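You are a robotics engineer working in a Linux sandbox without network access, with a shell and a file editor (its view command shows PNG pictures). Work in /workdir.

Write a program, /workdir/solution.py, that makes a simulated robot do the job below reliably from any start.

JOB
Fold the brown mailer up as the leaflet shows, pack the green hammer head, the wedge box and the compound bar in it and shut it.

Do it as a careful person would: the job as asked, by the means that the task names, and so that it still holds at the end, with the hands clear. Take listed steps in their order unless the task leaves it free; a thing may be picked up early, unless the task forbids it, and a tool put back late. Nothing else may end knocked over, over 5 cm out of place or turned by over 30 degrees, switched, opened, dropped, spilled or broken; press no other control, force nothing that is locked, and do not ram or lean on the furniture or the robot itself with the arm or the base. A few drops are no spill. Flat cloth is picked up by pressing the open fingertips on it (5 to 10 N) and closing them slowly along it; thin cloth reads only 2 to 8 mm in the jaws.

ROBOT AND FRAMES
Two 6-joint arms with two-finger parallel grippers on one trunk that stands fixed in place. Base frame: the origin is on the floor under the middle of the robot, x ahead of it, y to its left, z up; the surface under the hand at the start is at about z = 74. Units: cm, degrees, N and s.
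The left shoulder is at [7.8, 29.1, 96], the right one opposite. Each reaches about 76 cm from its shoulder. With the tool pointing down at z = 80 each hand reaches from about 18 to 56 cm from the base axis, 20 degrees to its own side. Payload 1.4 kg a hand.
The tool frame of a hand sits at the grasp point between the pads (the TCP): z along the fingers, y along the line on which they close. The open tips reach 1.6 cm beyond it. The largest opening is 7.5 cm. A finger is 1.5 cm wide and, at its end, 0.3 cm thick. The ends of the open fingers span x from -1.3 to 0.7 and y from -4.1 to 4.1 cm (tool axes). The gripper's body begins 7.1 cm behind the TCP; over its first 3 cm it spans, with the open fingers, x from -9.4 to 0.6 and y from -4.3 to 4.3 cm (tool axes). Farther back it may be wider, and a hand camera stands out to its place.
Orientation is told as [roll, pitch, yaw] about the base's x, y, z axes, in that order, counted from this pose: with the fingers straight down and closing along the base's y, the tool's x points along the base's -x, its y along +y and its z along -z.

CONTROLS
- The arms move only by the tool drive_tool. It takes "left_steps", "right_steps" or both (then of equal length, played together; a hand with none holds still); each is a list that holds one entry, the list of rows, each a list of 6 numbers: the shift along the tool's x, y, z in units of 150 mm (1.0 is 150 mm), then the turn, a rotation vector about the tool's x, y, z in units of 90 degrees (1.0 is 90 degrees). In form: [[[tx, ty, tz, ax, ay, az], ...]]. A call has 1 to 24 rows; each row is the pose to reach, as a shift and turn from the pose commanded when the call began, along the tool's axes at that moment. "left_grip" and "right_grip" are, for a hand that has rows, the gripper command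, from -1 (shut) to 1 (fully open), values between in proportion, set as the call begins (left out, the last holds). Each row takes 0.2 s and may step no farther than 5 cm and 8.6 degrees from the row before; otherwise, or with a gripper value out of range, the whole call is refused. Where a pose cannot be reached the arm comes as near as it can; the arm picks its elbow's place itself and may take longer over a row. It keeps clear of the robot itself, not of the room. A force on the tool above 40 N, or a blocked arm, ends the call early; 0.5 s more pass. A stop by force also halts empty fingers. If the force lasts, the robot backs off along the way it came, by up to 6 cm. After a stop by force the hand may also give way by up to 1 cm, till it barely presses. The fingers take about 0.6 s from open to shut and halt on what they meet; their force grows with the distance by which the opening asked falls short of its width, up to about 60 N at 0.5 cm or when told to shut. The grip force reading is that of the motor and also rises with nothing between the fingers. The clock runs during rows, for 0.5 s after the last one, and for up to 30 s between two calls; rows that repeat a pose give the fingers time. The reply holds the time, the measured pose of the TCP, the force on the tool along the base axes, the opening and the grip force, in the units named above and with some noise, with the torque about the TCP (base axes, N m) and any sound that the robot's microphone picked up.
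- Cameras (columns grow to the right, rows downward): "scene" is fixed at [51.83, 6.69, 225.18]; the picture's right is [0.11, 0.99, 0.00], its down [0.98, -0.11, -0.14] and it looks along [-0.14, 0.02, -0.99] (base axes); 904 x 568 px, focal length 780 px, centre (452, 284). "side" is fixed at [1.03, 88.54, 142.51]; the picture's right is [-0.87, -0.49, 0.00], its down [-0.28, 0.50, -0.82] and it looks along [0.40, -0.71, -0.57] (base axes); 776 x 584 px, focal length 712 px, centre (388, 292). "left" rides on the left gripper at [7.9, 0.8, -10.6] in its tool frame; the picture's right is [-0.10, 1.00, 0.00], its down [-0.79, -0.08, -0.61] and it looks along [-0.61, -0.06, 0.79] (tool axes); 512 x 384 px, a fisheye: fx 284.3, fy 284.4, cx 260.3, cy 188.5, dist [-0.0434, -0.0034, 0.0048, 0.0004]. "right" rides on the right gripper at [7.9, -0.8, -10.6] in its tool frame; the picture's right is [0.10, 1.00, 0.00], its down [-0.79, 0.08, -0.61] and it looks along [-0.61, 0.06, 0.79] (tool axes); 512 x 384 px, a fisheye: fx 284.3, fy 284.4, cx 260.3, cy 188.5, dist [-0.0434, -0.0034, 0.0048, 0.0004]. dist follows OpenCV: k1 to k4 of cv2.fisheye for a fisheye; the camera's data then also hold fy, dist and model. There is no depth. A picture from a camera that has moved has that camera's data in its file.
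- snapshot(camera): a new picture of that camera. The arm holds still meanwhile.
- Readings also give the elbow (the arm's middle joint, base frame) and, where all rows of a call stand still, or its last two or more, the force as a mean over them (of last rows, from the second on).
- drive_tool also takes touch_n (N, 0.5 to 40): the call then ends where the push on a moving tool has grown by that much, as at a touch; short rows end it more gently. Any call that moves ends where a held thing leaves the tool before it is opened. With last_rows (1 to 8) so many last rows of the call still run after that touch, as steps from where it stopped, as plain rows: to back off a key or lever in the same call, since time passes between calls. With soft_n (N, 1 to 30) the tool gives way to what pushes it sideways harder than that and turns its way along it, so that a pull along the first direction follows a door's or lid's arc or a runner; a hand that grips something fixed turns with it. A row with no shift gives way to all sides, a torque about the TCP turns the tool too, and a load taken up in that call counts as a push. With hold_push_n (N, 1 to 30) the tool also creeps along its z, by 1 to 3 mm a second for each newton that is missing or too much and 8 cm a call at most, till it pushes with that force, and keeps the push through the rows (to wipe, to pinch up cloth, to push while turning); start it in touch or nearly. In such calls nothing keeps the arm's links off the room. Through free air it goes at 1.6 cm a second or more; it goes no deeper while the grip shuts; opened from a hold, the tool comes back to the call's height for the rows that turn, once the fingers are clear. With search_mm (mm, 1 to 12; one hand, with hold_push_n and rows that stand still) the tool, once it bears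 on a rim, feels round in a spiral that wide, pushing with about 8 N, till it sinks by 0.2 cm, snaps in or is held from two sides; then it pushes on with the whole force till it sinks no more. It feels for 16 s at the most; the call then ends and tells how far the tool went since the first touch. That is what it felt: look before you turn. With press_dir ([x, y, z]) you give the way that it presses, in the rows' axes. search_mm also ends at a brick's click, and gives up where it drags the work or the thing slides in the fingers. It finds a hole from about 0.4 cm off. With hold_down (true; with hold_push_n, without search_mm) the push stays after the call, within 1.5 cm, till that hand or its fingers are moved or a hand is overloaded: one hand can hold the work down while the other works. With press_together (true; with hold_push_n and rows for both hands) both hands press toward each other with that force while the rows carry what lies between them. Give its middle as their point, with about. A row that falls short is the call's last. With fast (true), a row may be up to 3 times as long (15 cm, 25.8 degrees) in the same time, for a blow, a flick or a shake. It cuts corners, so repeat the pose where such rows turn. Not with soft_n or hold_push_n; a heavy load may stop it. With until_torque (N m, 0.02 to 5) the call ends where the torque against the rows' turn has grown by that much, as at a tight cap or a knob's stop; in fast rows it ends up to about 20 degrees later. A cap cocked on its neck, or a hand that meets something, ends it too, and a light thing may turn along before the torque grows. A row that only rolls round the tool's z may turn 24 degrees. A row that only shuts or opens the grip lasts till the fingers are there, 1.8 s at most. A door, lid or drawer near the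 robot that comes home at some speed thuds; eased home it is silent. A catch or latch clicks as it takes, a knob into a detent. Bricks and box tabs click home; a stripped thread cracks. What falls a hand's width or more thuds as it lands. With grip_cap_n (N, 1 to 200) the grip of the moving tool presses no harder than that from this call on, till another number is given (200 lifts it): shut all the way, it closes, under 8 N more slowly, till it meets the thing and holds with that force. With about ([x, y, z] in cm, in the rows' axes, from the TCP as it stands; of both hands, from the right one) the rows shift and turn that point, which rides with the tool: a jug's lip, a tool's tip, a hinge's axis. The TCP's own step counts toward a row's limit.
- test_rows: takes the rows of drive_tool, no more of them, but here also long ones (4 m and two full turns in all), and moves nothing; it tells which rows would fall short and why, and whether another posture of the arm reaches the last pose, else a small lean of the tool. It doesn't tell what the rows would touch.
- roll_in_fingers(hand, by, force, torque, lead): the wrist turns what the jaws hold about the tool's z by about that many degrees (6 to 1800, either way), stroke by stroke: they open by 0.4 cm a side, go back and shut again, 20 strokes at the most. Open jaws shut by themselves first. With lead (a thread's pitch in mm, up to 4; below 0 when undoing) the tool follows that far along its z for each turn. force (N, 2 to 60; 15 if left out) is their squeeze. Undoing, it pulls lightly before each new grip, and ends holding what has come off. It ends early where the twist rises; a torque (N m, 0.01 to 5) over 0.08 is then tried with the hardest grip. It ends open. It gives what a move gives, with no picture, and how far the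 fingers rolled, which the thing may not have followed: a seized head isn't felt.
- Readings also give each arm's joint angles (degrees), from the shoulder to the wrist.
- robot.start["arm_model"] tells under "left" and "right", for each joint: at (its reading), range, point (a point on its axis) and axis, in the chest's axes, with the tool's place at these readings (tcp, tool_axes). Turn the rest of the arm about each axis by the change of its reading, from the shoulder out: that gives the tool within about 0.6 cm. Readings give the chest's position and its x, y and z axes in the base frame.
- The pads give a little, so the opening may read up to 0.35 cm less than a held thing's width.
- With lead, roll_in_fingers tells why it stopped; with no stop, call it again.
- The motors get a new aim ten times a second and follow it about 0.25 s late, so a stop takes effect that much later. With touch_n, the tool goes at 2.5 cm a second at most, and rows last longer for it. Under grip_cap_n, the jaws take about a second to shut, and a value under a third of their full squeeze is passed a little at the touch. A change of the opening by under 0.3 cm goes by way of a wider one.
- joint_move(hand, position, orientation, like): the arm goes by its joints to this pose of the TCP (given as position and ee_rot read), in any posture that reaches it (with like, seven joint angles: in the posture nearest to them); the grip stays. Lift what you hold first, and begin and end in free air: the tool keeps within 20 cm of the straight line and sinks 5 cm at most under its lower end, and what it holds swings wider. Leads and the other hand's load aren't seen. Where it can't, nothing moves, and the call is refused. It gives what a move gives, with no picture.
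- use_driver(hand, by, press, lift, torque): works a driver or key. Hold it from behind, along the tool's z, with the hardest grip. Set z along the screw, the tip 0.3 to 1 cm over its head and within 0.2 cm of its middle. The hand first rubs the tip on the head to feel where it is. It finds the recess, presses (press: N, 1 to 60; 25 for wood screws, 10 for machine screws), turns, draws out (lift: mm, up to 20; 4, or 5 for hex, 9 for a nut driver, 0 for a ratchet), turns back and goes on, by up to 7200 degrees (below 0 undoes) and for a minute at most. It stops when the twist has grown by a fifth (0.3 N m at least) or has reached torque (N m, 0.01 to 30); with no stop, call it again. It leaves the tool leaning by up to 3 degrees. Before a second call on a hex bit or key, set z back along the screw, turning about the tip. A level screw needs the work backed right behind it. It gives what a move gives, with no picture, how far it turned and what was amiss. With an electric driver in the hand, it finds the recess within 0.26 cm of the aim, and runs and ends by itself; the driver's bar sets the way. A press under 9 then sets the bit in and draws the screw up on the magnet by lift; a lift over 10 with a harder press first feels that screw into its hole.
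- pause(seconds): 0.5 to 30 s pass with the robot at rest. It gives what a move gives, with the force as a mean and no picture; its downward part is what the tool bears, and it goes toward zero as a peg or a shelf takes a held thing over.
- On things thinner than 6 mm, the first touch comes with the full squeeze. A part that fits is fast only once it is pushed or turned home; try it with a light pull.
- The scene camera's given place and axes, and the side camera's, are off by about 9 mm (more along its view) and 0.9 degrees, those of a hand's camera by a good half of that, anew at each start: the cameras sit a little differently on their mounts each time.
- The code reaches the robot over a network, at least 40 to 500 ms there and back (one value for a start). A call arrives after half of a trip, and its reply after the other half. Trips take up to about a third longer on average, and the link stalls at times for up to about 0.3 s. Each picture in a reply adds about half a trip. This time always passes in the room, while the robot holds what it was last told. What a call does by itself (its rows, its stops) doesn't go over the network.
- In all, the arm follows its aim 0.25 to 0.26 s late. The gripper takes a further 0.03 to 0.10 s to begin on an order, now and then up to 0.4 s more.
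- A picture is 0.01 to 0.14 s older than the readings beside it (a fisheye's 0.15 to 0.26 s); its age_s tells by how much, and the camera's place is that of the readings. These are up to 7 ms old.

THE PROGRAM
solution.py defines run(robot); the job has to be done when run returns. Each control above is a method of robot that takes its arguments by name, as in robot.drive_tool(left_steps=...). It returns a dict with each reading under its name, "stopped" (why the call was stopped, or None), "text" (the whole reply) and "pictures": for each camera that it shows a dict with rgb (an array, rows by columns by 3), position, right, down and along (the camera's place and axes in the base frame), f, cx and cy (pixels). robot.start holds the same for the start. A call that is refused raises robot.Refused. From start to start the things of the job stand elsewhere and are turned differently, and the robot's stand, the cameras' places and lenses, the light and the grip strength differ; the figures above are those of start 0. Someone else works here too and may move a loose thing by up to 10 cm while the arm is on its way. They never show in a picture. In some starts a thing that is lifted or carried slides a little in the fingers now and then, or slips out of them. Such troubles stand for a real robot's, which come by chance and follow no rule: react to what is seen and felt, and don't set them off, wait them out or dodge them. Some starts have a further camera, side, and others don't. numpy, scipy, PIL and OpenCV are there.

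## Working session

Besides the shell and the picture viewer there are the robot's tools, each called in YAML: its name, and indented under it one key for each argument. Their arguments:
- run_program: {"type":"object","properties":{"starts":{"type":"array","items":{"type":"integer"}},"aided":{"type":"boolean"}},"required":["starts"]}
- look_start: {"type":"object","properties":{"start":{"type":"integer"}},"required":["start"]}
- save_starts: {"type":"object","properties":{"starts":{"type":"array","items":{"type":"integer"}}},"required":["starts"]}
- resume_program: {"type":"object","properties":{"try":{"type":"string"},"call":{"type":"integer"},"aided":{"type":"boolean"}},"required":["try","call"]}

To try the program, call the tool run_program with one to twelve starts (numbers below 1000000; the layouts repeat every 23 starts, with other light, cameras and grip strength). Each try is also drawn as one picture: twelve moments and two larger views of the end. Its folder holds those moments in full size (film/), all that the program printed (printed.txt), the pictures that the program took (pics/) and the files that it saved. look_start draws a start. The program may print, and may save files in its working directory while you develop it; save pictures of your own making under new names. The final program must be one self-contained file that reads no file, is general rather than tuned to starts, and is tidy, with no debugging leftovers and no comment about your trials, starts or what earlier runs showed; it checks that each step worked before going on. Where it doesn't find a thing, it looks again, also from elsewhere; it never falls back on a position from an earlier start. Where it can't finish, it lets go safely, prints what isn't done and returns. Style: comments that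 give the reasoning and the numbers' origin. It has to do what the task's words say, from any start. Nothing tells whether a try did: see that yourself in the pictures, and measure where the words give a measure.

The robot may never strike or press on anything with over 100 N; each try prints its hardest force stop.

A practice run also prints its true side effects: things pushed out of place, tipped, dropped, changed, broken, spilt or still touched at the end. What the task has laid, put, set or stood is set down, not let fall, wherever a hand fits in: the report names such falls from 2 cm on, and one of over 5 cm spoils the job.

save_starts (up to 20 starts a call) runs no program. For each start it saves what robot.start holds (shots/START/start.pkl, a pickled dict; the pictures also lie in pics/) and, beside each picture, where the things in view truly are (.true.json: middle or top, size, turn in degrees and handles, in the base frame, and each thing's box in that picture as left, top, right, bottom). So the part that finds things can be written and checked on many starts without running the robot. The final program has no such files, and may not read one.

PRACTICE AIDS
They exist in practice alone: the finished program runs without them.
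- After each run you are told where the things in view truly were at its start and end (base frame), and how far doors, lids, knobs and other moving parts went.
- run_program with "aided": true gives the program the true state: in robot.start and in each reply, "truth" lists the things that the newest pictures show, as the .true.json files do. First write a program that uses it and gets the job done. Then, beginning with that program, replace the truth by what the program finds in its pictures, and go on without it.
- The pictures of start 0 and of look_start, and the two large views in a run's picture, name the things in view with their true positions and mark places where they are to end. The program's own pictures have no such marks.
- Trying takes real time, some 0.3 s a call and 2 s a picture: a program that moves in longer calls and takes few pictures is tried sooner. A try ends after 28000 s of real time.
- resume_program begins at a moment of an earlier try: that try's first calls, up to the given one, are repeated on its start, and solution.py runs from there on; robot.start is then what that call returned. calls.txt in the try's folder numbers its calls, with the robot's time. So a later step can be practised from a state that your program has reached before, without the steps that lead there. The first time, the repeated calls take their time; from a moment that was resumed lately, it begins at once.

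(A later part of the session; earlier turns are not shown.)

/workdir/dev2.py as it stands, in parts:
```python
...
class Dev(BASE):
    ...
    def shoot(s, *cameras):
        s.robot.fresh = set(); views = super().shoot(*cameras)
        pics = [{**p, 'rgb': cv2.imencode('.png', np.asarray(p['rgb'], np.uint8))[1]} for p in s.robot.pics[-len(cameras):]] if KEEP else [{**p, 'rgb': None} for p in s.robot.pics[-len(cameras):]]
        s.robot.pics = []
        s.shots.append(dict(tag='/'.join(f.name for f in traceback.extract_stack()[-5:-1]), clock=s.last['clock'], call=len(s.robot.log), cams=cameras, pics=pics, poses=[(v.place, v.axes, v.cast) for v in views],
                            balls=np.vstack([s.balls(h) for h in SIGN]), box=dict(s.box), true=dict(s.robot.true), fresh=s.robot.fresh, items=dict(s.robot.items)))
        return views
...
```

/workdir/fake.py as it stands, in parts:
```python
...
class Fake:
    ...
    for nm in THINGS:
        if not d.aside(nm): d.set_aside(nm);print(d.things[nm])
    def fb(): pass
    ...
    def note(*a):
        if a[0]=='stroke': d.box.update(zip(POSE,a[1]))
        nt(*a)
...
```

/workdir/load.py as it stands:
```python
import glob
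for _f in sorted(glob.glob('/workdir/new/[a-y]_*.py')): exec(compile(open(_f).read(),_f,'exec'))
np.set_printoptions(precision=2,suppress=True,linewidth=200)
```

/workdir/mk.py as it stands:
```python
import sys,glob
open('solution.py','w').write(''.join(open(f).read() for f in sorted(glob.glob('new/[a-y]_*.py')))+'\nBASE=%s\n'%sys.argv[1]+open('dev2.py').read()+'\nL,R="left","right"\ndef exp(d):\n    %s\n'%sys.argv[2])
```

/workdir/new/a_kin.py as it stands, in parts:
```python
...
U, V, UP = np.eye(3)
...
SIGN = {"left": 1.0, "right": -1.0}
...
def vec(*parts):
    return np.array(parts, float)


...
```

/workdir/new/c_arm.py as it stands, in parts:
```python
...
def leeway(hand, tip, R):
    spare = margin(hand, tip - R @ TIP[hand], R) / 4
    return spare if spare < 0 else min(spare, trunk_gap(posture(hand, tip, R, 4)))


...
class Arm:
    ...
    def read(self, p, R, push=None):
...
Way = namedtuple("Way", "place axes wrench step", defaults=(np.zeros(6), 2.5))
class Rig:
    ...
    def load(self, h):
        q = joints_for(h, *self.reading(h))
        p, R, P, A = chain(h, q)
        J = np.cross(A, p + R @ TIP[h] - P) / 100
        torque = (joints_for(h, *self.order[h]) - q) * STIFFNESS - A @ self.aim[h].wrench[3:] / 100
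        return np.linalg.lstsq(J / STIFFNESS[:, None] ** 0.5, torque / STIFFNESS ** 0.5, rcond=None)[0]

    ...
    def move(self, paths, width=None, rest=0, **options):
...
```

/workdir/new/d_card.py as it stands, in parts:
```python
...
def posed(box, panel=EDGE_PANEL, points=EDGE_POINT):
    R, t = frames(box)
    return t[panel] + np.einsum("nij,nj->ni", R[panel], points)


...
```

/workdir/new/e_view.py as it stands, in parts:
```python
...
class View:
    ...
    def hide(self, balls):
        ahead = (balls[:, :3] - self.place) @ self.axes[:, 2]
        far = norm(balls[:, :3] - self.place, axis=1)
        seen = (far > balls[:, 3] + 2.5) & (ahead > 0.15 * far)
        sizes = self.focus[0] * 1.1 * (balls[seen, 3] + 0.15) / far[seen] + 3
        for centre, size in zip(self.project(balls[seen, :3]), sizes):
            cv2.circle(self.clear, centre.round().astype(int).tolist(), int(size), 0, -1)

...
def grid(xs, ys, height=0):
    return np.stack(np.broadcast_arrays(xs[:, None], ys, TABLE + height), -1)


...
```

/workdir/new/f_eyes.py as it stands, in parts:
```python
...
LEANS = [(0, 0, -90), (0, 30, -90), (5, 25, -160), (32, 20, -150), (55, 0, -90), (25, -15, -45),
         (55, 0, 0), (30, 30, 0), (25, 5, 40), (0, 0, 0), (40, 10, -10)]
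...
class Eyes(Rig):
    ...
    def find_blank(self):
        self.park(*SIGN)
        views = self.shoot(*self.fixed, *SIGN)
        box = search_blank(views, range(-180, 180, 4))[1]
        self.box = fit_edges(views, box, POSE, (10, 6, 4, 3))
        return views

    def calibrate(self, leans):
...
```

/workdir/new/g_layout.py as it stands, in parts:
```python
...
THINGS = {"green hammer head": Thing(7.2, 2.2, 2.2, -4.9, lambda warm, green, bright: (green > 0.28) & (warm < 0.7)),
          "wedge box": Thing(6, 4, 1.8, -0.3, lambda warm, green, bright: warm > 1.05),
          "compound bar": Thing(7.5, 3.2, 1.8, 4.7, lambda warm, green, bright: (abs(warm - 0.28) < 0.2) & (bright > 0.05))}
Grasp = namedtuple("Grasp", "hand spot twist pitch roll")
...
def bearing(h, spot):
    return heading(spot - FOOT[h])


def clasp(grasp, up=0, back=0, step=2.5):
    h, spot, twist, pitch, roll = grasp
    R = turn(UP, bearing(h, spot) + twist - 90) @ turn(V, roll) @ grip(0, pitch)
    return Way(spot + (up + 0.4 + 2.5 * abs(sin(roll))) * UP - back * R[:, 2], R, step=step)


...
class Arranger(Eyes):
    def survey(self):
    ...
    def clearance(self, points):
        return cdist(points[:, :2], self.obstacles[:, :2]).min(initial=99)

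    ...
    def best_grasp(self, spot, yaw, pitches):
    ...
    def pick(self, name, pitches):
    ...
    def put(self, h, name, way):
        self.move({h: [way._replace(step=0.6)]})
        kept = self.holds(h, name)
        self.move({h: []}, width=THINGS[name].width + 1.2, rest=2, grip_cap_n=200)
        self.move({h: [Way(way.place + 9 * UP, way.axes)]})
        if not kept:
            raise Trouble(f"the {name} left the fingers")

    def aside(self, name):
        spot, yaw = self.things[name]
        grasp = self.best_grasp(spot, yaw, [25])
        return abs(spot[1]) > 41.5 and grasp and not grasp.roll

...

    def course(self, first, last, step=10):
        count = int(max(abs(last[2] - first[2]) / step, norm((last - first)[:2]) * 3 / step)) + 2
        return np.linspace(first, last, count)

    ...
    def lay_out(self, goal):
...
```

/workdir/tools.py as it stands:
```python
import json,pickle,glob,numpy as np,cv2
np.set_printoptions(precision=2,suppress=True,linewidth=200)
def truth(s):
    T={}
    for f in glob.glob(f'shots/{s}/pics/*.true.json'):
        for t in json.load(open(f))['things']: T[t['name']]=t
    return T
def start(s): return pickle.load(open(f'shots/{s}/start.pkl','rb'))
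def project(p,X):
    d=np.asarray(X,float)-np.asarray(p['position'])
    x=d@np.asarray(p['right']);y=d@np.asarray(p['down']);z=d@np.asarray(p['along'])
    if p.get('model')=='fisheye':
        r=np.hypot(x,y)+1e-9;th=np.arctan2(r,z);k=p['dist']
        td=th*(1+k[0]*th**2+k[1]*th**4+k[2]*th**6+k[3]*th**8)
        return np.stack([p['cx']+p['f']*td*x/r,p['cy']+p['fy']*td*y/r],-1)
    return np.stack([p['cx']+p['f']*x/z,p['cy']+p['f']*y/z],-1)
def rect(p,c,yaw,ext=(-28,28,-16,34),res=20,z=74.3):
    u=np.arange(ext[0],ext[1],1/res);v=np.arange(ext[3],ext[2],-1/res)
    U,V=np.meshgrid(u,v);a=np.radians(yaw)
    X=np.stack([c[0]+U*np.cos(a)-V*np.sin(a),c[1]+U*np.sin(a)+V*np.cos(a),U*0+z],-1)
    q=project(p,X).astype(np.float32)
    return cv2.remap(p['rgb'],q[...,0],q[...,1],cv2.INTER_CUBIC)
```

```bash
cd /workdir; python3 - <<'E'
s=open('new/g_layout.py').read()
a=s.index('    def aside(');b=s.index('    def course(')
s=s[:a]+'''    def aside(self, spot, yaw):
        return abs(spot[1]) > 41.5 and (grasp := self.best_grasp(spot, yaw, [25])) and not grasp.roll

    def set_aside(self, name):
        def worth(goal):
            spot = goal.spot
            crowd = min(norm(spot - other) for key, (other, _) in self.things.items() if key != name)
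            room = min(crowd - 11, cdist([spot], self.brink).min() - 5, self.clearance(spot[None]) - 9, cdist([spot], card).min() - 6)
            return 10 * min(room, 0) - abs(abs(spot[1]) - 46) - abs(spot[0] - 40) / 3 - abs(goal.twist) / 20

        grasp, card = self.pick(name, (-25, -10, 5, 15, 25, 33, 40)), posed(self.box)
        h = grasp.hand
        spots = grid(np.arange(34.0, 58, 2), SIGN[h] * np.arange(43, 54, 1.5)).reshape(-1, 3)
        goals = [Grasp(h, spot, twist, grasp.pitch, 0) for spot in spots for twist in (0, -40, 40, -75, 75)]
        for goal in [*sorted(goals, key=worth, reverse=True), grasp]:
            course = [clasp(Grasp(h, *(a + (b - a) * t for a, b in zip(grasp[1:], goal[1:]))), 3.3) for t in np.linspace(0, 1, 7)]
            if min(leeway(h, *way[:2]) for way in [*course, clasp(goal), clasp(goal, 9)]) > 1:
                if self.aside(goal.spot, bearing(h, goal.spot) + goal.twist):
                    break
        self.move({h: course})
        self.things[name] = goal.spot, bearing(h, goal.spot) + goal.twist
        self.put(h, name, clasp(goal))

'''+s[b:]
open('new/g_layout.py','w').write(s)
E
sed -i 's/d.aside(nm)/d.aside(*d.things[nm])/' fake.py
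cat > /tmp/b.txt <<'E'
d.calibrate(LEANS);d.survey();print('edge',d.edge,len(d.obstacles))
    for n in THINGS:
        try:
            if not d.aside(*d.things[n]): d.set_aside(n);d.shoot('scene');d.note('aside',n,d.things[n],d.robot.items.get(n))
        except Trouble as e:
            print('TROUBLE',e);d.move({h:[Way(d.aim[h].place+8*UP,d.aim[h].axes)] for h in SIGN},width=7.5)
    d.find_blank();d.lay_out(vec(max(38,d.edge+16),-3,-98));d.calibrate(LEANS[1::2])
E
python3 mk.py Arranger "$(cat /tmp/b.txt)"; for s in 3 17 21; do timeout 500 python3 fake.py $s 2>&1 | cut -d'|' -f1 | grep -v "close\|got\|seek" | cut -c1-160; done
```

```text
== 3
18.0 543
(array([40., 46., 74.]), 25.20112364547507)
(array([ 34., -43.,  74.]), -64.90476880809518)
(array([ 54., -43.,  74.]), -15.154068050312599)
  route [array([ 38.,  -3., -98.])] 3.28 
  stroke [ 38.  -3. -98.] 
== 17
19.0 803
(array([ 40., -46.,  74.]), -25.20112364547507)
(array([ 34. , -53.5,  74. ]), -115.00625601417661)
  route [array([ 38.,  -3., -98.])] 2.73 
  stroke [ 36.5  -1.7 -59.8] 
  stroke [ 38.  -3. -98.] 
== 21
21.0 1215
(array([54. , 44.5, 74. ]), 16.808691626206862)
(array([23.5, 66.3, 74. ]), 0.08270729088017958)
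  route [array([ 38.,  -3., -98.])] 2.04 
  stroke [ 42.7  -7.4 -38.4] 
  stroke [ 38.  -3. -98.] 
```

run_program:
  starts: [1,2,11,12,16,17]
  aided: true

```text
start 1: the program ran to its end; ended at 81 s after 81 calls; force stops 0; side effects: none; picture: runs/049_start1/film.png
truly, at the start (base frame, cm): brown mailer middle [46.7, -17.4, 74.1], turned -21.0 degrees; green hammer head middle [33.3, 12.6, 75.1], turned -33.0 degrees; brown mailer inside top [46.9, -17.0, 74.3], turned -21.0 degrees; wedge box middle [31.7, -34.7, 74.9], turned 81.0 degrees; compound bar middle [39.8, -48.7, 74.9], turned -13.0 degrees; brown mailer left inner wall middle [27.1, -10.0, 74.1], turned to 0.0 degrees (shut 90.0, open 0.0); brown mailer left wall top middle [30.4, -11.2, 74.1], turned to 0.0 degrees (shut 90.0, open 0.0); brown mailer left back ear middle [38.1, -4.1, 74.1], turned to 0.0 degrees (shut 90.0, open 0.0); brown mailer left outer wall middle [33.9, -12.5, 74.1], turned to 0.0 degrees (shut 90.0, open 0.0); brown mailer left lid wing middle [42.4, 4.5, 74.1], turned to 0.0 degrees (shut 90.0, open 0.0); brown mailer left front ear middle [31.5, -21.6, 74.1], turned to -0.0 degrees (shut 90.0, open 0.0); brown mailer back wall middle [50.1, -8.4, 74.1], turned to -0.0 degrees (shut 90.0, open 0.0); brown mailer front wall middle [43.4, -26.2, 74.1], turned to 0.0 degrees (shut 90.0, open 0.0); brown mailer lid middle [53.4, 0.3, 74.1], turned to -0.0 degrees (shut 90.0, open 0.0); brown mailer tuck flap middle [56.5, 8.7, 74.1], turned to -0.0 degrees (shut 90.0, open 0.0); brown mailer right front ear middle [55.4, -30.6, 74.1], turned to -0.0 degrees (shut 90.0, open 0.0)
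truly, at the end (base frame, cm): brown mailer middle [46.7, -17.4, 74.1], turned -21.0 degrees; green hammer head middle [38.7, 45.1, 75.1], turned 115.0 degrees; brown mailer inside top [46.9, -17.0, 74.3], turned -21.0 degrees; wedge box middle [31.7, -34.7, 74.9], turned 81.0 degrees; compound bar middle [39.8, -48.7, 74.9], turned -13.0 degrees; brown mailer left front ear middle [31.5, -21.6, 74.1], turned to -0.0 degrees (shut 90.0, open 0.0); brown mailer front wall middle [43.4, -26.2, 74.1], turned to 0.0 degrees (shut 90.0, open 0.0); brown mailer left outer wall middle [33.9, -12.5, 74.1], turned to 0.0 degrees (shut 90.0, open 0.0); brown mailer left wall top middle [30.4, -11.2, 74.1], turned to 0.0 degrees (shut 90.0, open 0.0); brown mailer left inner wall middle [27.1, -10.0, 74.1], turned to 0.0 degrees (shut 90.0, open 0.0); brown mailer right front ear middle [55.4, -30.6, 74.1], turned to -0.0 degrees (shut 90.0, open 0.0); brown mailer left back ear middle [38.1, -4.1, 74.1], turned to 0.0 degrees (shut 90.0, open 0.0); brown mailer right outer wall middle [59.5, -22.2, 74.1], turned to 0.0 degrees (shut 90.0, open 0.0); brown mailer back wall middle [50.1, -8.4, 74.1], turned to -0.0 degrees (shut 90.0, open 0.0); brown mailer right wall top middle [63.0, -23.5, 74.1], turned to 0.0 degrees (shut 90.0, open 0.0); brown mailer right inner wall middle [66.4, -24.8, 74.1], turned to 0.0 degrees (shut 90.0, open 0.0)
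truly, parts that move: brown mailer left inner wall turns from 90 (shut) to 0 (open) degrees: 0 at the start, 0 to 0 on the way, 0 at the end; brown mailer left wall top turns from 90 (shut) to 0 (open) degrees: 0 at the start, 0 to 0 on the way, 0 at the end; brown mailer left back ear turns from 90 (shut) to 0 (open) degrees: 0 at the start, 0 to 0 on the way, 0 at the end; brown mailer left outer wall turns from 90 (shut) to 0 (open) degrees: 0 at the start, 0 to 0 on the way, 0 at the end; brown mailer left lid wing turns from 90 (shut) to 0 (open) degrees: 0 at the start, 0 to 0 on the way, 0 at the end; brown mailer left front ear turns from 90 (shut) to 0 (open) degrees: -0 at the start, -0 to -0 on the way, -0 at the end; brown mailer back wall turns from 90 (shut) to 0 (open) degrees: -0 at the start, -0 to -0 on the way, -0 at the end; brown mailer front wall turns from 90 (shut) to 0 (open) degrees: 0 at the start, 0 to 0 on the way, 0 at the end
  calibrated 23 1 11 10 0 | t43 box 47.0 -17.3 -21 true 46.7 -17.4 -21
  seek green hammer head None 0.59 33.6 12.4 60.0 | t43 box 47.0 -17.3 -21 true 46.7 -17.4 -21
  seek wedge box None 0.69 32.0 -34.8 90.0 | t43 box 47.0 -17.3 -21 true 46.7 -17.4 -21
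  seek compound bar None 0.48 40.0 -49.2 0.0 | t43 box 47.0 -17.3 -21 true 46.7 -17.4 -21
edge 22.0 1198
  close green hammer head 0.82 33.35 12.15 57.0 Grasp(hand='left', spot=array([33.6, 12.4, 74. ]), twist=-87.47510971221067, pitch=25, roll=0) | t49 box 47.0 -17.3 -21 true 46.7 -17.4 -21
  got 2.2 | t55 box 47.0 -17.3 -21 true 46.7 -17.4 -21
  aside green hammer head (array([40., 46., 74.]), 25.20112364547507) (38.7, 45.1, 75.1, 115.0, 0) | t64 box 47.0 -17.3 -21 true 46.7 -17.4 -21
  close wedge box 0.23 32.5 -31.8 168.0 Grasp(hand='right', spot=array([ 32. , -34.8,  74. ]), twist=-79.54009090707189, pitch=25, roll=0) | t68 box 47.0 -17.3 -21 true 46.7 -17.4 -21
  seek wedge box None 0.79 32.0 -34.8 84.0 | t70 box 47.0 -17.3 -21 true 46.7 -17.4 -21
  close wedge box 0.58 32.5 -33.05 174.0 Grasp(hand='right', spot=array([ 32. , -34.8,  74. ]), twist=-85.54009090707189, pitch=15, roll=0) | t74 box 47.0 -17.3 -21 true 46.7 -17.4 -21
  close wedge box 0.83 32.0 -34.8 81.0 Grasp(hand='right', spot=array([ 32.5, -33. ,  74. ]), twist=0.5655310541039853, pitch=5, roll=0) | t77 box 47.0 -17.3 -21 true 46.7 -17.4 -21
  close wedge box 0.61 32.25 -33.05 0.0 Grasp(hand='right', spot=array([ 32. , -34.8,  74. ]), twist=-88.54009090707189, pitch=15, roll=0) | t80 box 47.0 -17.3 -21 true 46.7 -17.4 -21
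TROUBLE the wedge box is not where it was seen
FAIL Trouble("the left arm's joints do not go to [-19.  12.  90.  91.  57. -22.]") [('move', 298), ('between', 288), ('read', 229)]

start 2: the program ran to its end; ended at 164 s after 163 calls; force stops 0; side effects: none; picture: runs/049_start2/film.png
truly, at the start (base frame, cm): brown mailer middle [44.7, 27.4, 74.1], turned 124.0 degrees; green hammer head middle [39.2, 56.4, 75.1], turned 12.0 degrees; brown mailer inside top [44.3, 27.2, 74.3], turned 124.0 degrees; wedge box middle [36.9, -20.6, 74.9], turned -179.0 degrees; compound bar middle [56.5, -10.0, 74.9], turned 89.0 degrees; brown mailer right lid wing middle [22.4, 26.6, 74.1], turned to 0.0 degrees (shut 90.0, open 0.0); brown mailer right back ear middle [29.8, 32.8, 74.1], turned to 0.0 degrees (shut 90.0, open 0.0); brown mailer left lid wing middle [35.5, 7.1, 74.1], turned to 0.0 degrees (shut 90.0, open 0.0); brown mailer lid middle [29.0, 16.9, 74.1], turned to -0.0 degrees (shut 90.0, open 0.0); brown mailer back wall middle [36.7, 22.1, 74.1], turned to -0.0 degrees (shut 90.0, open 0.0); brown mailer tuck flap middle [21.5, 11.9, 74.1], turned to -0.0 degrees (shut 90.0, open 0.0); brown mailer right outer wall middle [37.0, 38.8, 74.1], turned to 0.0 degrees (shut 90.0, open 0.0); brown mailer right wall top middle [35.0, 41.8, 74.1], turned to 0.0 degrees (shut 90.0, open 0.0); brown mailer right inner wall middle [33.0, 44.8, 74.1], turned to 0.0 degrees (shut 90.0, open 0.0); brown mailer left back ear middle [44.0, 11.6, 74.1], turned to 0.0 degrees (shut 90.0, open 0.0); brown mailer right front ear middle [45.3, 43.2, 74.1], turned to -0.0 degrees (shut 90.0, open 0.0)
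truly, at the end (base frame, cm): brown mailer middle [38.0, -1.4, 74.2], turned -102.0 degrees; green hammer head middle [39.2, 56.4, 75.1], turned 12.0 degrees; brown mailer inside top [38.4, -1.5, 74.3], turned -102.0 degrees; wedge box middle [39.9, -45.7, 74.9], turned 154.0 degrees; compound bar middle [51.5, -45.3, 74.9], turned -20.0 degrees; brown mailer right inner wall middle [33.7, -21.9, 74.1], turned to 0.1 degrees (shut 90.0, open 0.0); brown mailer right wall top middle [34.4, -18.4, 74.2], turned to -0.1 degrees (shut 90.0, open 0.0); brown mailer right outer wall middle [35.2, -14.8, 74.2], turned to -0.0 degrees (shut 90.0, open 0.0); brown mailer left inner wall middle [42.3, 19.2, 74.1], turned to 0.1 degrees (shut 90.0, open 0.0); brown mailer left front ear middle [31.4, 13.0, 74.2], turned to 0.1 degrees (shut 90.0, open 0.0); brown mailer left wall top middle [41.6, 15.6, 74.2], turned to -0.1 degrees (shut 90.0, open 0.0); brown mailer right front ear middle [26.2, -11.9, 74.2], turned to 0.1 degrees (shut 90.0, open 0.0); brown mailer right back ear middle [44.5, -15.8, 74.2], turned to 0.1 degrees (shut 90.0, open 0.0); brown mailer left outer wall middle [40.8, 12.0, 74.2], turned to -0.0 degrees (shut 90.0, open 0.0); brown mailer right lid wing middle [54.1, -16.7, 74.2], turned to 0.1 degrees (shut 90.0, open 0.0); brown mailer left back ear middle [49.8, 9.2, 74.2], turned to 0.2 degrees (shut 90.0, open 0.0)
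truly, parts that move: brown mailer right lid wing turns from 90 (shut) to 0 (open) degrees: 0 at the start, 0 to 0.1 on the way, 0.1 at the end; brown mailer right back ear turns from 90 (shut) to 0 (open) degrees: 0 at the start, 0 to 0.1 on the way, 0.1 at the end; brown mailer left lid wing turns from 90 (shut) to 0 (open) degrees: 0 at the start, -0.1 to 0.2 on the way, 0.2 at the end; brown mailer lid turns from 90 (shut) to 0 (open) degrees: -0 at the start, -0.2 to 0.1 on the way, 0 at the end; brown mailer back wall turns from 90 (shut) to 0 (open) degrees: -0 at the start, -0 to -0 on the way, -0 at the end; brown mailer tuck flap turns from 90 (shut) to 0 (open) degrees: -0 at the start, -0.2 to 0.1 on the way, -0 at the end; brown mailer right outer wall turns from 90 (shut) to 0 (open) degrees: 0 at the start, 0 to 0 on the way, -0 at the end; brown mailer right wall top turns from 90 (shut) to 0 (open) degrees: 0 at the start, -0.1 to 0.3 on the way, -0.1 at the end
  calibrated 20 1 6 10 1 | t37 box 45.3 27.0 123 true 44.7 27.4 124
  seek green hammer head None 0.39 39.6 56.0 87.0 | t37 box 45.3 27.0 123 true 44.7 27.4 124
  seek green hammer head left 0.63 39.6 56.4 99.0 | t41 box 45.3 27.0 123 true 44.7 27.4 124
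  seek wedge box None 0.7 37.2 -20.8 0.0 | t41 box 45.3 27.0 123 true 44.7 27.4 124
  seek compound bar None 0.63 57.2 -10.4 90.0 | t41 box 45.3 27.0 123 true 44.7 27.4 124
edge 23.0 1195
  close wedge box 0.82 36.95 -20.8 3.0 Grasp(hand='right', spot=array([ 37.2, -20.8,  74. ]), twist=-16.429301451534513, pitch=15, roll=0) | t44 box 45.3 27.0 123 true 44.7 27.4 124
  got 3.94 | t50 box 45.3 27.0 123 true 44.7 27.4 124
  aside wedge box (array([ 40., -46.,  74.]), -25.20112364547507) (39.9, -45.7, 74.9, 154.0, 0) | t58 box 45.3 27.0 123 true 44.7 27.4 124
  close compound bar 0.81 56.95 -9.9 90.0 Grasp(hand='right', spot=array([ 57.2, -10.4,  74. ]), twist=69.05252941304806, pitch=33, roll=0) | t61 box 45.3 27.0 123 true 44.7 27.4 124
  got 3.14 | t67 box 45.3 27.0 123 true 44.7 27.4 124
  aside compound bar (array([ 52., -46.,  74.]), -19.17900802581072) (51.5, -45.3, 74.9, -20.0, 0) | t76 box 45.3 27.0 123 true 44.7 27.4 124
  route [array([ 39.,  -3., 262.])] 1.49 | t77 box 45.2 26.9 124 true 44.7 27.4 124
  stroke [ 43.1  16.9 169.8] | t91 box 43.1 19.4 158 true 42.6 19.8 158
  stroke [ 41.    8.2 209.8] | t105 box 39.1 11.7 -167 true 38.5 12.1 -166
  stroke [ 39.    4.3 227.6] | t118 box 38.2 6.5 -142 true 37.7 7 -142
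  stroke [ 39.  -3. 262.] | t131 box 39.4 1.4 -112 true 38.9 1.9 -111
  stroke [ 39.  -3. 262.] | t143 box 38.5 -1.9 -102 true 38 -1.4 -102
  calibrated 34 1 12 16 2 | t164 box 37.6 -1.9 -102 true 38 -1.4 -102

start 11: the program ran to its end; ended at 85 s after 68 calls; force stops 0; side effects: compound bar was let fall 2 cm into its place; picture: runs/049_start11/film.png
truly, at the start (base frame, cm): brown mailer middle [40.1, -2.9, 74.1], turned -60.0 degrees; green hammer head middle [54.1, 44.7, 75.1], turned -176.0 degrees; brown mailer inside top [40.4, -2.7, 74.3], turned -60.0 degrees; wedge box middle [33.2, -22.1, 74.9], turned -35.0 degrees; compound bar middle [62.1, -19.1, 74.9], turned 109.0 degrees; brown mailer left outer wall middle [33.2, 8.9, 74.1], turned to 0.0 degrees (shut 90.0, open 0.0); brown mailer left wall top middle [31.4, 12.1, 74.1], turned to 0.0 degrees (shut 90.0, open 0.0); brown mailer right front ear middle [38.4, -18.6, 74.1], turned to -0.0 degrees (shut 90.0, open 0.0); brown mailer left inner wall middle [29.5, 15.3, 74.1], turned to 0.0 degrees (shut 90.0, open 0.0); brown mailer left front ear middle [25.6, 3.4, 74.1], turned to -0.0 degrees (shut 90.0, open 0.0); brown mailer left back ear middle [41.8, 12.8, 74.1], turned to 0.0 degrees (shut 90.0, open 0.0); brown mailer front wall middle [31.9, -7.7, 74.1], turned to 0.0 degrees (shut 90.0, open 0.0); brown mailer right outer wall middle [47.0, -14.8, 74.1], turned to 0.0 degrees (shut 90.0, open 0.0); brown mailer right wall top middle [48.8, -17.9, 74.1], turned to 0.0 degrees (shut 90.0, open 0.0); brown mailer right inner wall middle [50.6, -21.1, 74.1], turned to 0.0 degrees (shut 90.0, open 0.0); brown mailer back wall middle [48.3, 1.9, 74.1],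 turned to -0.0 degrees (shut 90.0, open 0.0)
truly, at the end (base frame, cm): brown mailer middle [40.1, -2.9, 74.1], turned -60.0 degrees; green hammer head middle [54.1, 44.7, 75.1], turned -176.0 degrees; brown mailer inside top [40.4, -2.7, 74.3], turned -60.0 degrees; wedge box middle [37.7, -46.4, 74.9], turned -28.0 degrees; compound bar middle [58.4, -26.1, 74.9], turned 125.0 degrees; brown mailer right inner wall middle [50.6, -21.1, 74.1], turned to 0.0 degrees (shut 90.0, open 0.0); brown mailer right wall top middle [48.8, -17.9, 74.1], turned to 0.0 degrees (shut 90.0, open 0.0); brown mailer right outer wall middle [47.0, -14.8, 74.1], turned to 0.0 degrees (shut 90.0, open 0.0); brown mailer right front ear middle [38.4, -18.6, 74.1], turned to -0.0 degrees (shut 90.0, open 0.0); brown mailer right back ear middle [54.6, -9.2, 74.1], turned to 0.0 degrees (shut 90.0, open 0.0); brown mailer left inner wall middle [29.5, 15.3, 74.1], turned to 0.0 degrees (shut 90.0, open 0.0); brown mailer left wall top middle [31.4, 12.1, 74.1], turned to 0.0 degrees (shut 90.0, open 0.0); brown mailer left back ear middle [41.8, 12.8, 74.1], turned to 0.0 degrees (shut 90.0, open 0.0); brown mailer left outer wall middle [33.2, 8.9, 74.1], turned to 0.0 degrees (shut 90.0, open 0.0); brown mailer left lid wing middle [50.6, 16.7, 74.1], turned to 0.0 degrees (shut 90.0, open 0.0); brown mailer right lid wing middle [62.3, -3.5, 74.1], turned to 0.0 degrees (shut 90.0, open 0.0)
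truly, parts that move: brown mailer left outer wall turns from 90 (shut) to 0 (open) degrees: 0 at the start, 0 to 0 on the way, 0 at the end; brown mailer left wall top turns from 90 (shut) to 0 (open) degrees: 0 at the start, 0 to 0 on the way, 0 at the end; brown mailer right front ear turns from 90 (shut) to 0 (open) degrees: -0 at the start, -0 to -0 on the way, -0 at the end; brown mailer left inner wall turns from 90 (shut) to 0 (open) degrees: 0 at the start, 0 to 0 on the way, 0 at the end; brown mailer left front ear turns from 90 (shut) to 0 (open) degrees: -0 at the start, -0 to -0 on the way, -0 at the end; brown mailer left back ear turns from 90 (shut) to 0 (open) degrees: 0 at the start, 0 to 0 on the way, 0 at the end; brown mailer front wall turns from 90 (shut) to 0 (open) degrees: 0 at the start, 0 to 0 on the way, 0 at the end; brown mailer right outer wall turns from 90 (shut) to 0 (open) degrees: 0 at the start, 0 to 0 on the way, 0 at the end
  calibrated 23 1 11 11 0 | t50 box 39.8 -2.2 -59 true 40.1 -2.9 -60
  seek green hammer head None 0.46 53.6 46.8 90.0 | t50 box 39.8 -2.2 -59 true 40.1 -2.9 -60
  seek wedge box None 0.63 33.2 -21.6 144.0 | t50 box 39.8 -2.2 -59 true 40.1 -2.9 -60
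  seek compound bar None 0.65 62.4 -18.0 108.0 | t50 box 39.8 -2.2 -59 true 40.1 -2.9 -60
edge 27.0 1088
  close wedge box 0.79 33.2 -21.6 147.0 Grasp(hand='right', spot=array([ 33.2, -21.6,  74. ]), twist=-53.16191880286658, pitch=15, roll=0) | t56 box 39.8 -2.2 -59 true 40.1 -2.9 -60
  got 3.91 | t63 box 39.8 -2.2 -59 true 40.1 -2.9 -60
  aside wedge box (array([ 38., -46.,  74.]), -26.56505117707799) (37.7, -46.4, 74.9, -28.0, 0) | t72 box 39.8 -2.2 -59 true 40.1 -2.9 -60
  close compound bar 0.74 62.4 -19.0 111.0 Grasp(hand='right', spot=array([ 62.4, -18. ,  74. ]), twist=-84.0114783863661, pitch=25, roll=16) | t75 box 39.8 -2.2 -59 true 40.1 -2.9 -60
  got 3.22 | t82 box 39.8 -2.2 -59 true 40.1 -2.9 -60
   >> stopped in row 12 (right hand): the held thing left the tool; the commanded pose is now the measured one
TROUBLE stopped in row 12 (right hand): the held thing left the tool; the commanded pose is now the measured one
FAIL Trouble("the left arm's joints do not go to [-18.  11.  86.  93.  58. -20.]") [('move', 298), ('between', 288), ('read', 229)]

start 12: the program ran to its end; ended at 70 s after 75 calls; force stops 0; side effects: none; picture: runs/049_start12/film.png
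truly, at the start (base frame, cm): brown mailer middle [36.8, 13.2, 74.1], turned 79.0 degrees; green hammer head middle [41.1, 40.8, 75.1], turned -73.0 degrees; brown mailer inside top [36.4, 13.3, 74.3], turned 79.0 degrees; wedge box middle [52.0, -25.3, 74.9], turned 179.0 degrees; compound bar middle [39.1, -31.3, 74.9], turned 20.0 degrees; brown mailer left inner wall middle [32.7, -7.4, 74.1], turned to 0.0 degrees (shut 90.0, open 0.0); brown mailer left wall top middle [33.4, -3.9, 74.1], turned to 0.0 degrees (shut 90.0, open 0.0); brown mailer right back ear middle [30.0, 27.5, 74.1], turned to 0.0 degrees (shut 90.0, open 0.0); brown mailer left outer wall middle [34.1, -0.2, 74.1], turned to 0.0 degrees (shut 90.0, open 0.0); brown mailer back wall middle [27.4, 15.0, 74.1], turned to -0.0 degrees (shut 90.0, open 0.0); brown mailer right outer wall middle [39.4, 26.7, 74.1], turned to 0.0 degrees (shut 90.0, open 0.0); brown mailer right wall top middle [40.1, 30.3, 74.1], turned to 0.0 degrees (shut 90.0, open 0.0); brown mailer left back ear middle [25.1, 2.5, 74.1], turned to 0.0 degrees (shut 90.0, open 0.0); brown mailer left front ear middle [43.5, -1.1, 74.1], turned to -0.0 degrees (shut 90.0, open 0.0); brown mailer right lid wing middle [20.4, 28.3, 74.1], turned to 0.0 degrees (shut 90.0, open 0.0); brown mailer right inner wall middle [40.8, 33.8, 74.1], turned to 0.0 degrees (shut 90.0, open 0.0)
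truly, at the end (base frame, cm): brown mailer middle [36.8, 13.2, 74.1], turned 79.0 degrees; green hammer head middle [40.0, 45.9, 75.1], turned -66.0 degrees; brown mailer inside top [36.4, 13.3, 74.3], turned 79.0 degrees; wedge box middle [49.0, -31.0, 74.9], turned 178.0 degrees; compound bar middle [39.1, -31.3, 74.9], turned 20.0 degrees; brown mailer right back ear middle [30.0, 27.5, 74.1], turned to 0.0 degrees (shut 90.0, open 0.0); brown mailer right wall top middle [40.1, 30.3, 74.1], turned to 0.0 degrees (shut 90.0, open 0.0); brown mailer right outer wall middle [39.4, 26.7, 74.1], turned to 0.0 degrees (shut 90.0, open 0.0); brown mailer left front ear middle [43.5, -1.1, 74.1], turned to -0.0 degrees (shut 90.0, open 0.0); brown mailer right inner wall middle [40.8, 33.8, 74.1], turned to 0.0 degrees (shut 90.0, open 0.0); brown mailer right lid wing middle [20.4, 28.3, 74.1], turned to 0.0 degrees (shut 90.0, open 0.0); brown mailer left inner wall middle [32.7, -7.4, 74.1], turned to 0.0 degrees (shut 90.0, open 0.0); brown mailer left wall top middle [33.4, -3.9, 74.1], turned to 0.0 degrees (shut 90.0, open 0.0); brown mailer back wall middle [27.4, 15.0, 74.1], turned to -0.0 degrees (shut 90.0, open 0.0); brown mailer right front ear middle [48.4, 23.9, 74.1], turned to -0.0 degrees (shut 90.0, open 0.0); brown mailer lid middle [18.3, 16.8, 74.1], turned to -0.0 degrees (shut 90.0, open 0.0)
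truly, parts that move: brown mailer left inner wall turns from 90 (shut) to 0 (open) degrees: 0 at the start, 0 to 0 on the way, 0 at the end; brown mailer left wall top turns from 90 (shut) to 0 (open) degrees: 0 at the start, 0 to 0 on the way, 0 at the end; brown mailer right back ear turns from 90 (shut) to 0 (open) degrees: 0 at the start, 0 to 0 on the way, 0 at the end; brown mailer left outer wall turns from 90 (shut) to 0 (open) degrees: 0 at the start, 0 to 0 on the way, 0 at the end; brown mailer back wall turns from 90 (shut) to 0 (open) degrees: -0 at the start, -0 to -0 on the way, -0 at the end; brown mailer right outer wall turns from 90 (shut) to 0 (open) degrees: 0 at the start, 0 to 0 on the way, 0 at the end; brown mailer right wall top turns from 90 (shut) to 0 (open) degrees: 0 at the start, 0 to 0 on the way, 0 at the end; brown mailer left back ear turns from 90 (shut) to 0 (open) degrees: 0 at the start, 0 to 0 on the way, 0 at the end
  calibrated 22 1 10 9 1 | t41 box 36.4 13.1 79 true 36.8 13.2 79
  seek green hammer head None 0.44 40.8 40.8 0.0 | t41 box 36.4 13.1 79 true 36.8 13.2 79
  seek wedge box None 0.68 51.6 -25.2 0.0 | t41 box 36.4 13.1 79 true 36.8 13.2 79
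  seek compound bar None 0.53 38.8 -31.6 0.0 | t41 box 36.4 13.1 79 true 36.8 13.2 79
edge 17.0 937
  close green hammer head 0.72 40.8 40.8 15.0 Grasp(hand='left', spot=array([40.8, 40.8, 74. ]), twist=-17.241459398942283, pitch=25, roll=0) | t46 box 36.4 13.1 79 true 36.8 13.2 79
  close green hammer head 0.79 40.8 40.55 15.0 Grasp(hand='left', spot=array([40.8, 40.8, 74. ]), twist=-2.2414593989422826, pitch=25, roll=0) | t48 box 36.4 13.1 79 true 36.8 13.2 79
  got 2.2 | t54 box 36.4 13.1 79 true 36.8 13.2 79
  aside green hammer head (array([40., 46., 74.]), 25.20112364547507) (40.0, 45.9, 75.1, -66.0, 0) | t60 box 36.4 13.1 79 true 36.8 13.2 79
  close wedge box 0.75 51.85 -25.2 0.0 Grasp(hand='right', spot=array([ 51.6, -25.2,  74. ]), twist=-6.009005957495276, pitch=25, roll=0) | t64 box 36.4 13.1 79 true 36.8 13.2 79
  got 0.0 | t70 box 36.4 13.1 79 true 36.8 13.2 79
TROUBLE the fingers closed to 0.0 cm on the wedge box
FAIL Trouble("the left arm's joints do not go to [-18.  15.  91.  89.  59. -22.]") [('move', 298), ('between', 288), ('read', 229)]

start 16: the program ran to its end; ended at 126 s after 122 calls; force stops 0; side effects: none; picture: runs/049_start16/film.png
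truly, at the start (base frame, cm): brown mailer middle [36.6, -7.8, 74.1], turned -101.0 degrees; green hammer head middle [31.5, 29.5, 75.1], turned 26.0 degrees; brown mailer inside top [37.0, -7.9, 74.3], turned -101.0 degrees; wedge box middle [47.1, -33.7, 74.9], turned 126.0 degrees; compound bar middle [34.7, -41.2, 74.9], turned -51.0 degrees; brown mailer left front ear middle [29.8, 6.5, 74.1], turned to -0.0 degrees (shut 90.0, open 0.0); brown mailer right inner wall middle [32.7, -28.5, 74.1], turned to 0.0 degrees (shut 90.0, open 0.0); brown mailer right wall top middle [33.4, -24.9, 74.1], turned to 0.0 degrees (shut 90.0, open 0.0); brown mailer right outer wall middle [34.0, -21.3, 74.1], turned to 0.0 degrees (shut 90.0, open 0.0); brown mailer front wall middle [27.3, -6.0, 74.1], turned to 0.0 degrees (shut 90.0, open 0.0); brown mailer left outer wall middle [39.2, 5.6, 74.1], turned to 0.0 degrees (shut 90.0, open 0.0); brown mailer right front ear middle [25.0, -18.6, 74.1], turned to -0.0 degrees (shut 90.0, open 0.0); brown mailer left wall top middle [39.9, 9.2, 74.1], turned to 0.0 degrees (shut 90.0, open 0.0); brown mailer right back ear middle [43.4, -22.1, 74.1], turned to 0.0 degrees (shut 90.0, open 0.0); brown mailer left inner wall middle [40.6, 12.8, 74.1], turned to 0.0 degrees (shut 90.0, open 0.0); brown mailer left back ear middle [48.2, 2.9, 74.1], turned to 0.0 degrees (shut 90.0, open 0.0)
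truly, at the end (base frame, cm): brown mailer middle [38.5, -4.1, 74.1], turned -99.0 degrees; green hammer head middle [40.1, 45.5, 75.1], turned 114.0 degrees; brown mailer inside top [38.9, -4.2, 74.3], turned -99.0 degrees; wedge box middle [45.9, -46.0, 74.9], turned 157.0 degrees; compound bar middle [34.7, -41.2, 74.9], turned -51.0 degrees; brown mailer right inner wall middle [35.3, -24.9, 74.2], turned to 0.0 degrees (shut 90.0, open 0.0); brown mailer right wall top middle [35.9, -21.3, 74.2], turned to 0.0 degrees (shut 90.0, open 0.0); brown mailer right outer wall middle [36.4, -17.7, 74.2], turned to 0.0 degrees (shut 90.0, open 0.0); brown mailer right front ear middle [27.3, -15.3, 74.2], turned to 0.1 degrees (shut 90.0, open 0.0); brown mailer left inner wall middle [41.6, 16.7, 74.2], turned to 0.0 degrees (shut 90.0, open 0.0); brown mailer right back ear middle [45.8, -18.1, 74.2], turned to 0.0 degrees (shut 90.0, open 0.0); brown mailer left wall top middle [41.0, 13.1, 74.2], turned to 0.0 degrees (shut 90.0, open 0.0); brown mailer left front ear middle [31.1, 9.9, 74.1], turned to -0.0 degrees (shut 90.0, open 0.0); brown mailer left outer wall middle [40.5, 9.4, 74.2], turned to 0.0 degrees (shut 90.0, open 0.0); brown mailer right lid wing middle [55.4, -18.5, 74.2], turned to 0.0 degrees (shut 90.0, open 0.0); brown mailer front wall middle [29.1, -2.7, 74.2], turned to 0.0 degrees (shut 90.0, open 0.0)
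truly, parts that move: brown mailer left front ear turns from 90 (shut) to 0 (open) degrees: -0 at the start, -0 to -0 on the way, -0 at the end; brown mailer right inner wall turns from 90 (shut) to 0 (open) degrees: 0 at the start, 0 to 0 on the way, 0 at the end; brown mailer right wall top turns from 90 (shut) to 0 (open) degrees: 0 at the start, 0 to 0 on the way, 0 at the end; brown mailer right outer wall turns from 90 (shut) to 0 (open) degrees: 0 at the start, 0 to 0 on the way, 0 at the end; brown mailer front wall turns from 90 (shut) to 0 (open) degrees: 0 at the start, 0 to 0 on the way, 0 at the end; brown mailer left outer wall turns from 90 (shut) to 0 (open) degrees: 0 at the start, 0 to 0 on the way, 0 at the end; brown mailer right front ear turns from 90 (shut) to 0 (open) degrees: -0 at the start, -0 to 0.1 on the way, 0.1 at the end; brown mailer left wall top turns from 90 (shut) to 0 (open) degrees: 0 at the start, 0 to 0 on the way, 0 at the end
  calibrated 22 1 11 10 0 | t44 box 36.2 -7.8 -100 true 36.6 -7.8 -101
  seek green hammer head None 0.51 30.4 29.2 102.0 | t44 box 36.2 -7.8 -100 true 36.6 -7.8 -101
  seek wedge box None 0.66 46.8 -33.6 126.0 | t44 box 36.2 -7.8 -100 true 36.6 -7.8 -101
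  seek compound bar None 0.57 34.4 -41.6 126.0 | t44 box 36.2 -7.8 -100 true 36.6 -7.8 -101
edge 22.0 1048
  close green hammer head 0.81 31.15 28.95 114.0 Grasp(hand='left', spot=array([30.4, 29.2, 74. ]), twist=-76.12212255271788, pitch=25, roll=0) | t50 box 36.2 -7.8 -100 true 36.6 -7.8 -101
  close green hammer head 0.82 31.15 28.95 114.0 Grasp(hand='left', spot=array([31.2, 29. , 74. ]), twist=-63.609318040284734, pitch=25, roll=0) | t52 box 36.2 -7.8 -100 true 36.6 -7.8 -101
  got 2.17 | t58 box 36.2 -7.8 -100 true 36.6 -7.8 -101
  aside green hammer head (array([40., 46., 74.]), 25.20112364547507) (40.1, 45.5, 75.1, 114.0, 0) | t67 box 36.2 -7.8 -100 true 36.6 -7.8 -101
  close wedge box 0.74 47.05 -33.6 126.0 Grasp(hand='right', spot=array([ 46.8, -33.6,  74. ]), twist=-48.95754893082977, pitch=25, roll=0) | t71 box 36.2 -7.8 -100 true 36.6 -7.8 -101
  got 3.95 | t77 box 36.2 -7.8 -100 true 36.6 -7.8 -101
  aside wedge box (array([ 46., -46.,  74.]), -21.80140948635181) (45.9, -46.0, 74.9, 157.0, 0) | t84 box 36.2 -7.8 -100 true 36.6 -7.8 -101
  route [array([ 38.,  -3., -98.])] 3.44 | t85 box 36.1 -7.8 -100 true 36.6 -7.8 -101
  stroke [ 38.  -3. -98.] | t99 box 37.9 -4.0 -98 true 38.5 -4.1 -99
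  calibrated 36 2 17 16 1 | t125 box 38.1 -4.1 -98 true 38.5 -4.1 -99

start 17: the program ran to its end; ended at 172 s after 142 calls; force stops 0; side effects: none; picture: runs/049_start17/film.png
truly, at the start (base frame, cm): brown mailer middle [34.5, -1.3, 74.1], turned -21.0 degrees; green hammer head middle [47.1, 42.5, 75.1], turned 180.0 degrees; brown mailer inside top [34.7, -0.9, 74.3], turned -21.0 degrees; wedge box middle [35.2, -25.3, 74.9], turned 129.0 degrees; compound bar middle [26.0, -23.5, 74.9], turned 5.0 degrees; brown mailer back wall middle [37.9, 7.6, 74.1], turned to -0.0 degrees (shut 90.0, open 0.0); brown mailer left back ear middle [25.9, 12.0, 74.1], turned to 0.0 degrees (shut 90.0, open 0.0); brown mailer left lid wing middle [30.3, 20.5, 74.1], turned to 0.0 degrees (shut 90.0, open 0.0); brown mailer front wall middle [31.1, -10.2, 74.1], turned to 0.0 degrees (shut 90.0, open 0.0); brown mailer lid middle [41.2, 16.3, 74.1], turned to -0.0 degrees (shut 90.0, open 0.0); brown mailer left outer wall middle [21.7, 3.6, 74.1], turned to -0.0 degrees (shut 90.0, open 0.0); brown mailer left wall top middle [18.3, 4.9, 74.1], turned to -0.0 degrees (shut 90.0, open 0.0); brown mailer right front ear middle [43.1, -14.6, 74.1], turned to -0.0 degrees (shut 90.0, open 0.0); brown mailer left front ear middle [19.3, -5.5, 74.1], turned to -0.0 degrees (shut 90.0, open 0.0); brown mailer left inner wall middle [14.9, 6.2, 74.1], turned to -0.0 degrees (shut 90.0, open 0.0); brown mailer right back ear middle [49.8, 2.9, 74.1], turned to 0.0 degrees (shut 90.0, open 0.0)
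truly, at the end (base frame, cm): brown mailer middle [37.1, -3.4, 74.2], turned -93.0 degrees; green hammer head middle [47.1, 42.5, 75.1], turned 180.0 degrees; brown mailer inside top [37.5, -3.5, 74.3], turned -93.0 degrees; wedge box middle [39.6, -46.1, 74.9], turned 155.0 degrees; compound bar middle [33.7, -54.0, 74.9], turned -115.0 degrees; brown mailer right inner wall middle [36.1, -24.4, 74.1], turned to 0.1 degrees (shut 90.0, open 0.0); brown mailer right wall top middle [36.3, -20.8, 74.2], turned to -0.1 degrees (shut 90.0, open 0.0); brown mailer left inner wall middle [38.2, 17.5, 74.2], turned to 0.1 degrees (shut 90.0, open 0.0); brown mailer right outer wall middle [36.4, -17.1, 74.2], turned to 0.0 degrees (shut 90.0, open 0.0); brown mailer right front ear middle [27.1, -15.7, 74.2], turned to 0.0 degrees (shut 90.0, open 0.0); brown mailer left wall top middle [38.0, 13.9, 74.2], turned to -0.1 degrees (shut 90.0, open 0.0); brown mailer right back ear middle [45.9, -16.7, 74.2], turned to 0.0 degrees (shut 90.0, open 0.0); brown mailer left front ear middle [28.4, 9.8, 74.2], turned to 0.1 degrees (shut 90.0, open 0.0); brown mailer left outer wall middle [37.8, 10.2, 74.2], turned to 0.0 degrees (shut 90.0, open 0.0); brown mailer left back ear middle [47.1, 8.8, 74.2], turned to 0.1 degrees (shut 90.0, open 0.0); brown mailer front wall middle [27.7, -3.0, 74.2], turned to 0.0 degrees (shut 90.0, open 0.0)
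truly, parts that move: brown mailer back wall turns from 90 (shut) to 0 (open) degrees: -0 at the start, -0 to -0 on the way, -0 at the end; brown mailer left back ear turns from 90 (shut) to 0 (open) degrees: 0 at the start, 0 to 0.1 on the way, 0.1 at the end; brown mailer left lid wing turns from 90 (shut) to 0 (open) degrees: 0 at the start, 0 to 0.1 on the way, 0.1 at the end; brown mailer front wall turns from 90 (shut) to 0 (open) degrees: 0 at the start, 0 to 0.1 on the way, 0 at the end; brown mailer lid turns from 90 (shut) to 0 (open) degrees: -0 at the start, -0.3 to -0 on the way, -0 at the end; brown mailer left outer wall turns from 90 (shut) to 0 (open) degrees: -0 at the start, -0 to -0 on the way, 0 at the end; brown mailer left wall top turns from 90 (shut) to 0 (open) degrees: -0 at the start, -0.1 to -0 on the way, -0.1 at the end; brown mailer right front ear turns from 90 (shut) to 0 (open) degrees: -0 at the start, -0 to -0 on the way, 0 at the end
  calibrated 25 1 11 12 1 | t52 box 34.6 -1.0 -21 true 34.5 -1.3 -21
  seek green hammer head None 0.47 47.6 43.6 90.0 | t52 box 34.6 -1.0 -21 true 34.5 -1.3 -21
  seek wedge box None 0.69 35.2 -25.2 126.0 | t52 box 34.6 -1.0 -21 true 34.5 -1.3 -21
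  seek compound bar None 0.62 26.0 -23.2 0.0 | t52 box 34.6 -1.0 -21 true 34.5 -1.3 -21
edge 17.0 1191
  close wedge box 0.74 35.45 -25.2 129.0 Grasp(hand='right', spot=array([ 35.2, -25.2,  74. ]), twist=-63.334998463139414, pitch=25, roll=0) | t59 box 34.6 -1.0 -21 true 34.5 -1.3 -21
  got 3.92 | t65 box 34.6 -1.0 -21 true 34.5 -1.3 -21
  aside wedge box (array([ 40., -46.,  74.]), -25.20112364547507) (39.6, -46.1, 74.9, 155.0, 0) | t74 box 34.6 -1.0 -21 true 34.5 -1.3 -21
  close compound bar 0.85 25.75 -23.2 6.0 Grasp(hand='right', spot=array([ 26. , -23.2,  74. ]), twist=-18.778033222447164, pitch=-25, roll=0) | t77 box 34.6 -1.0 -21 true 34.5 -1.3 -21
  got 3.13 | t83 box 34.6 -1.0 -21 true 34.5 -1.3 -21
  aside compound bar (array([ 34. , -53.5,  74. ]), -115.00625601417661) (33.7, -54.0, 74.9, -115.0, 0) | t94 box 34.6 -1.0 -21 true 34.5 -1.3 -21
  route [array([ 38.,  -3., -98.])] 2.72 | t96 box 34.5 -1.0 -21 true 34.5 -1.3 -21
  stroke [ 36.3  -2.  -59.6] | t112 box 34.7 -2.3 -50 true 34.6 -2.6 -49
  stroke [ 38.  -3. -98.] | t129 box 37.3 -3.2 -87 true 37.3 -3.5 -87
  stroke [ 38.  -3. -98.] | t142 box 37.2 -3.1 -93 true 37.1 -3.4 -93
  calibrated 39 2 17 18 2 | t171 box 37.3 -3.2 -93 true 37.1 -3.4 -93
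```

```bash
cd /workdir; cat > rv.py <<'E'
from tools import *
exec(open('/workdir/load.py').read())
class Run:
    def __init__(s,name):
        s.dir=sorted(glob.glob('/workdir/runs/'+name))[0];s.__dict__.update(pickle.load(open(s.dir+'/shots.pkl','rb')))
        files=sorted(glob.glob(s.dir+'/pics/*.png'),key=lambda f:int(f.split('/')[-1].split('_')[0]));n=sum(len(x['cams']) for x in s.shots);files=files[len(files)-n:]
        for x in s.shots:
            x['files']=[files.pop(0) for c in x['cams']];assert all(f.endswith(c+'.png') for f,c in zip(x['files'],x['cams']))
    def views(s,i):
        x=s.shots[i];out=[]
        for c,p,f,(pl,ax,cast) in zip(x['cams'],x['pics'],x['files'],x['poses']):
            rgb=cv2.imread(f)[...,::-1];v=View(c,{**p,'rgb':rgb},cast);v.rgb=rgb;v.place,v.axes=pl,ax;v.hide(x['balls']);out.append(v)
        return out
def sheet(ims,n,size=(400,300)):
    ims=[cv2.resize(np.ascontiguousarray(i),size,interpolation=cv2.INTER_AREA) for i in ims]
    while len(ims)%n: ims.append(ims[0]*0)
    cv2.imwrite('/workdir/v/a.png',np.vstack([np.hstack(ims[i:i+n]) for i in range(0,len(ims),n)])[...,::-1])
E
python3 - <<'E'
from rv import *
r=Run('049_start1');ims=[]
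for i,x in enumerate(r.shots):
    if x['tag'].endswith('pick') and len(ims)<4: v=r.views(i)[0];ims.append(np.uint8(v.rgb*(.6+.4*v.clear[...,None])))
for i,x in enumerate(r.shots):
    if 'seek' in x['tag']: ims+=[np.uint8(v.rgb*(.6+.4*v.clear[...,None])) for v in r.views(i)];break
for s in (1,2,12,16):
    r=Run('049_start%d'%s);im=np.dstack([r.free*150]*3).astype(np.uint8)
    im[np.int32(r.obstacles[:,0]+5),np.int32(r.obstacles[:,1]+75)]=255,0,0;im[5::10,5::10]=255;ims.append(cv2.resize(im[::-1,::-1],(450,300),interpolation=0))
sheet(ims,4,(320,240))
E
```

```text
Traceback (most recent call last):
  File "<stdin>", line 8, in <module>
AttributeError: 'Run' object has no attribute 'free'
```

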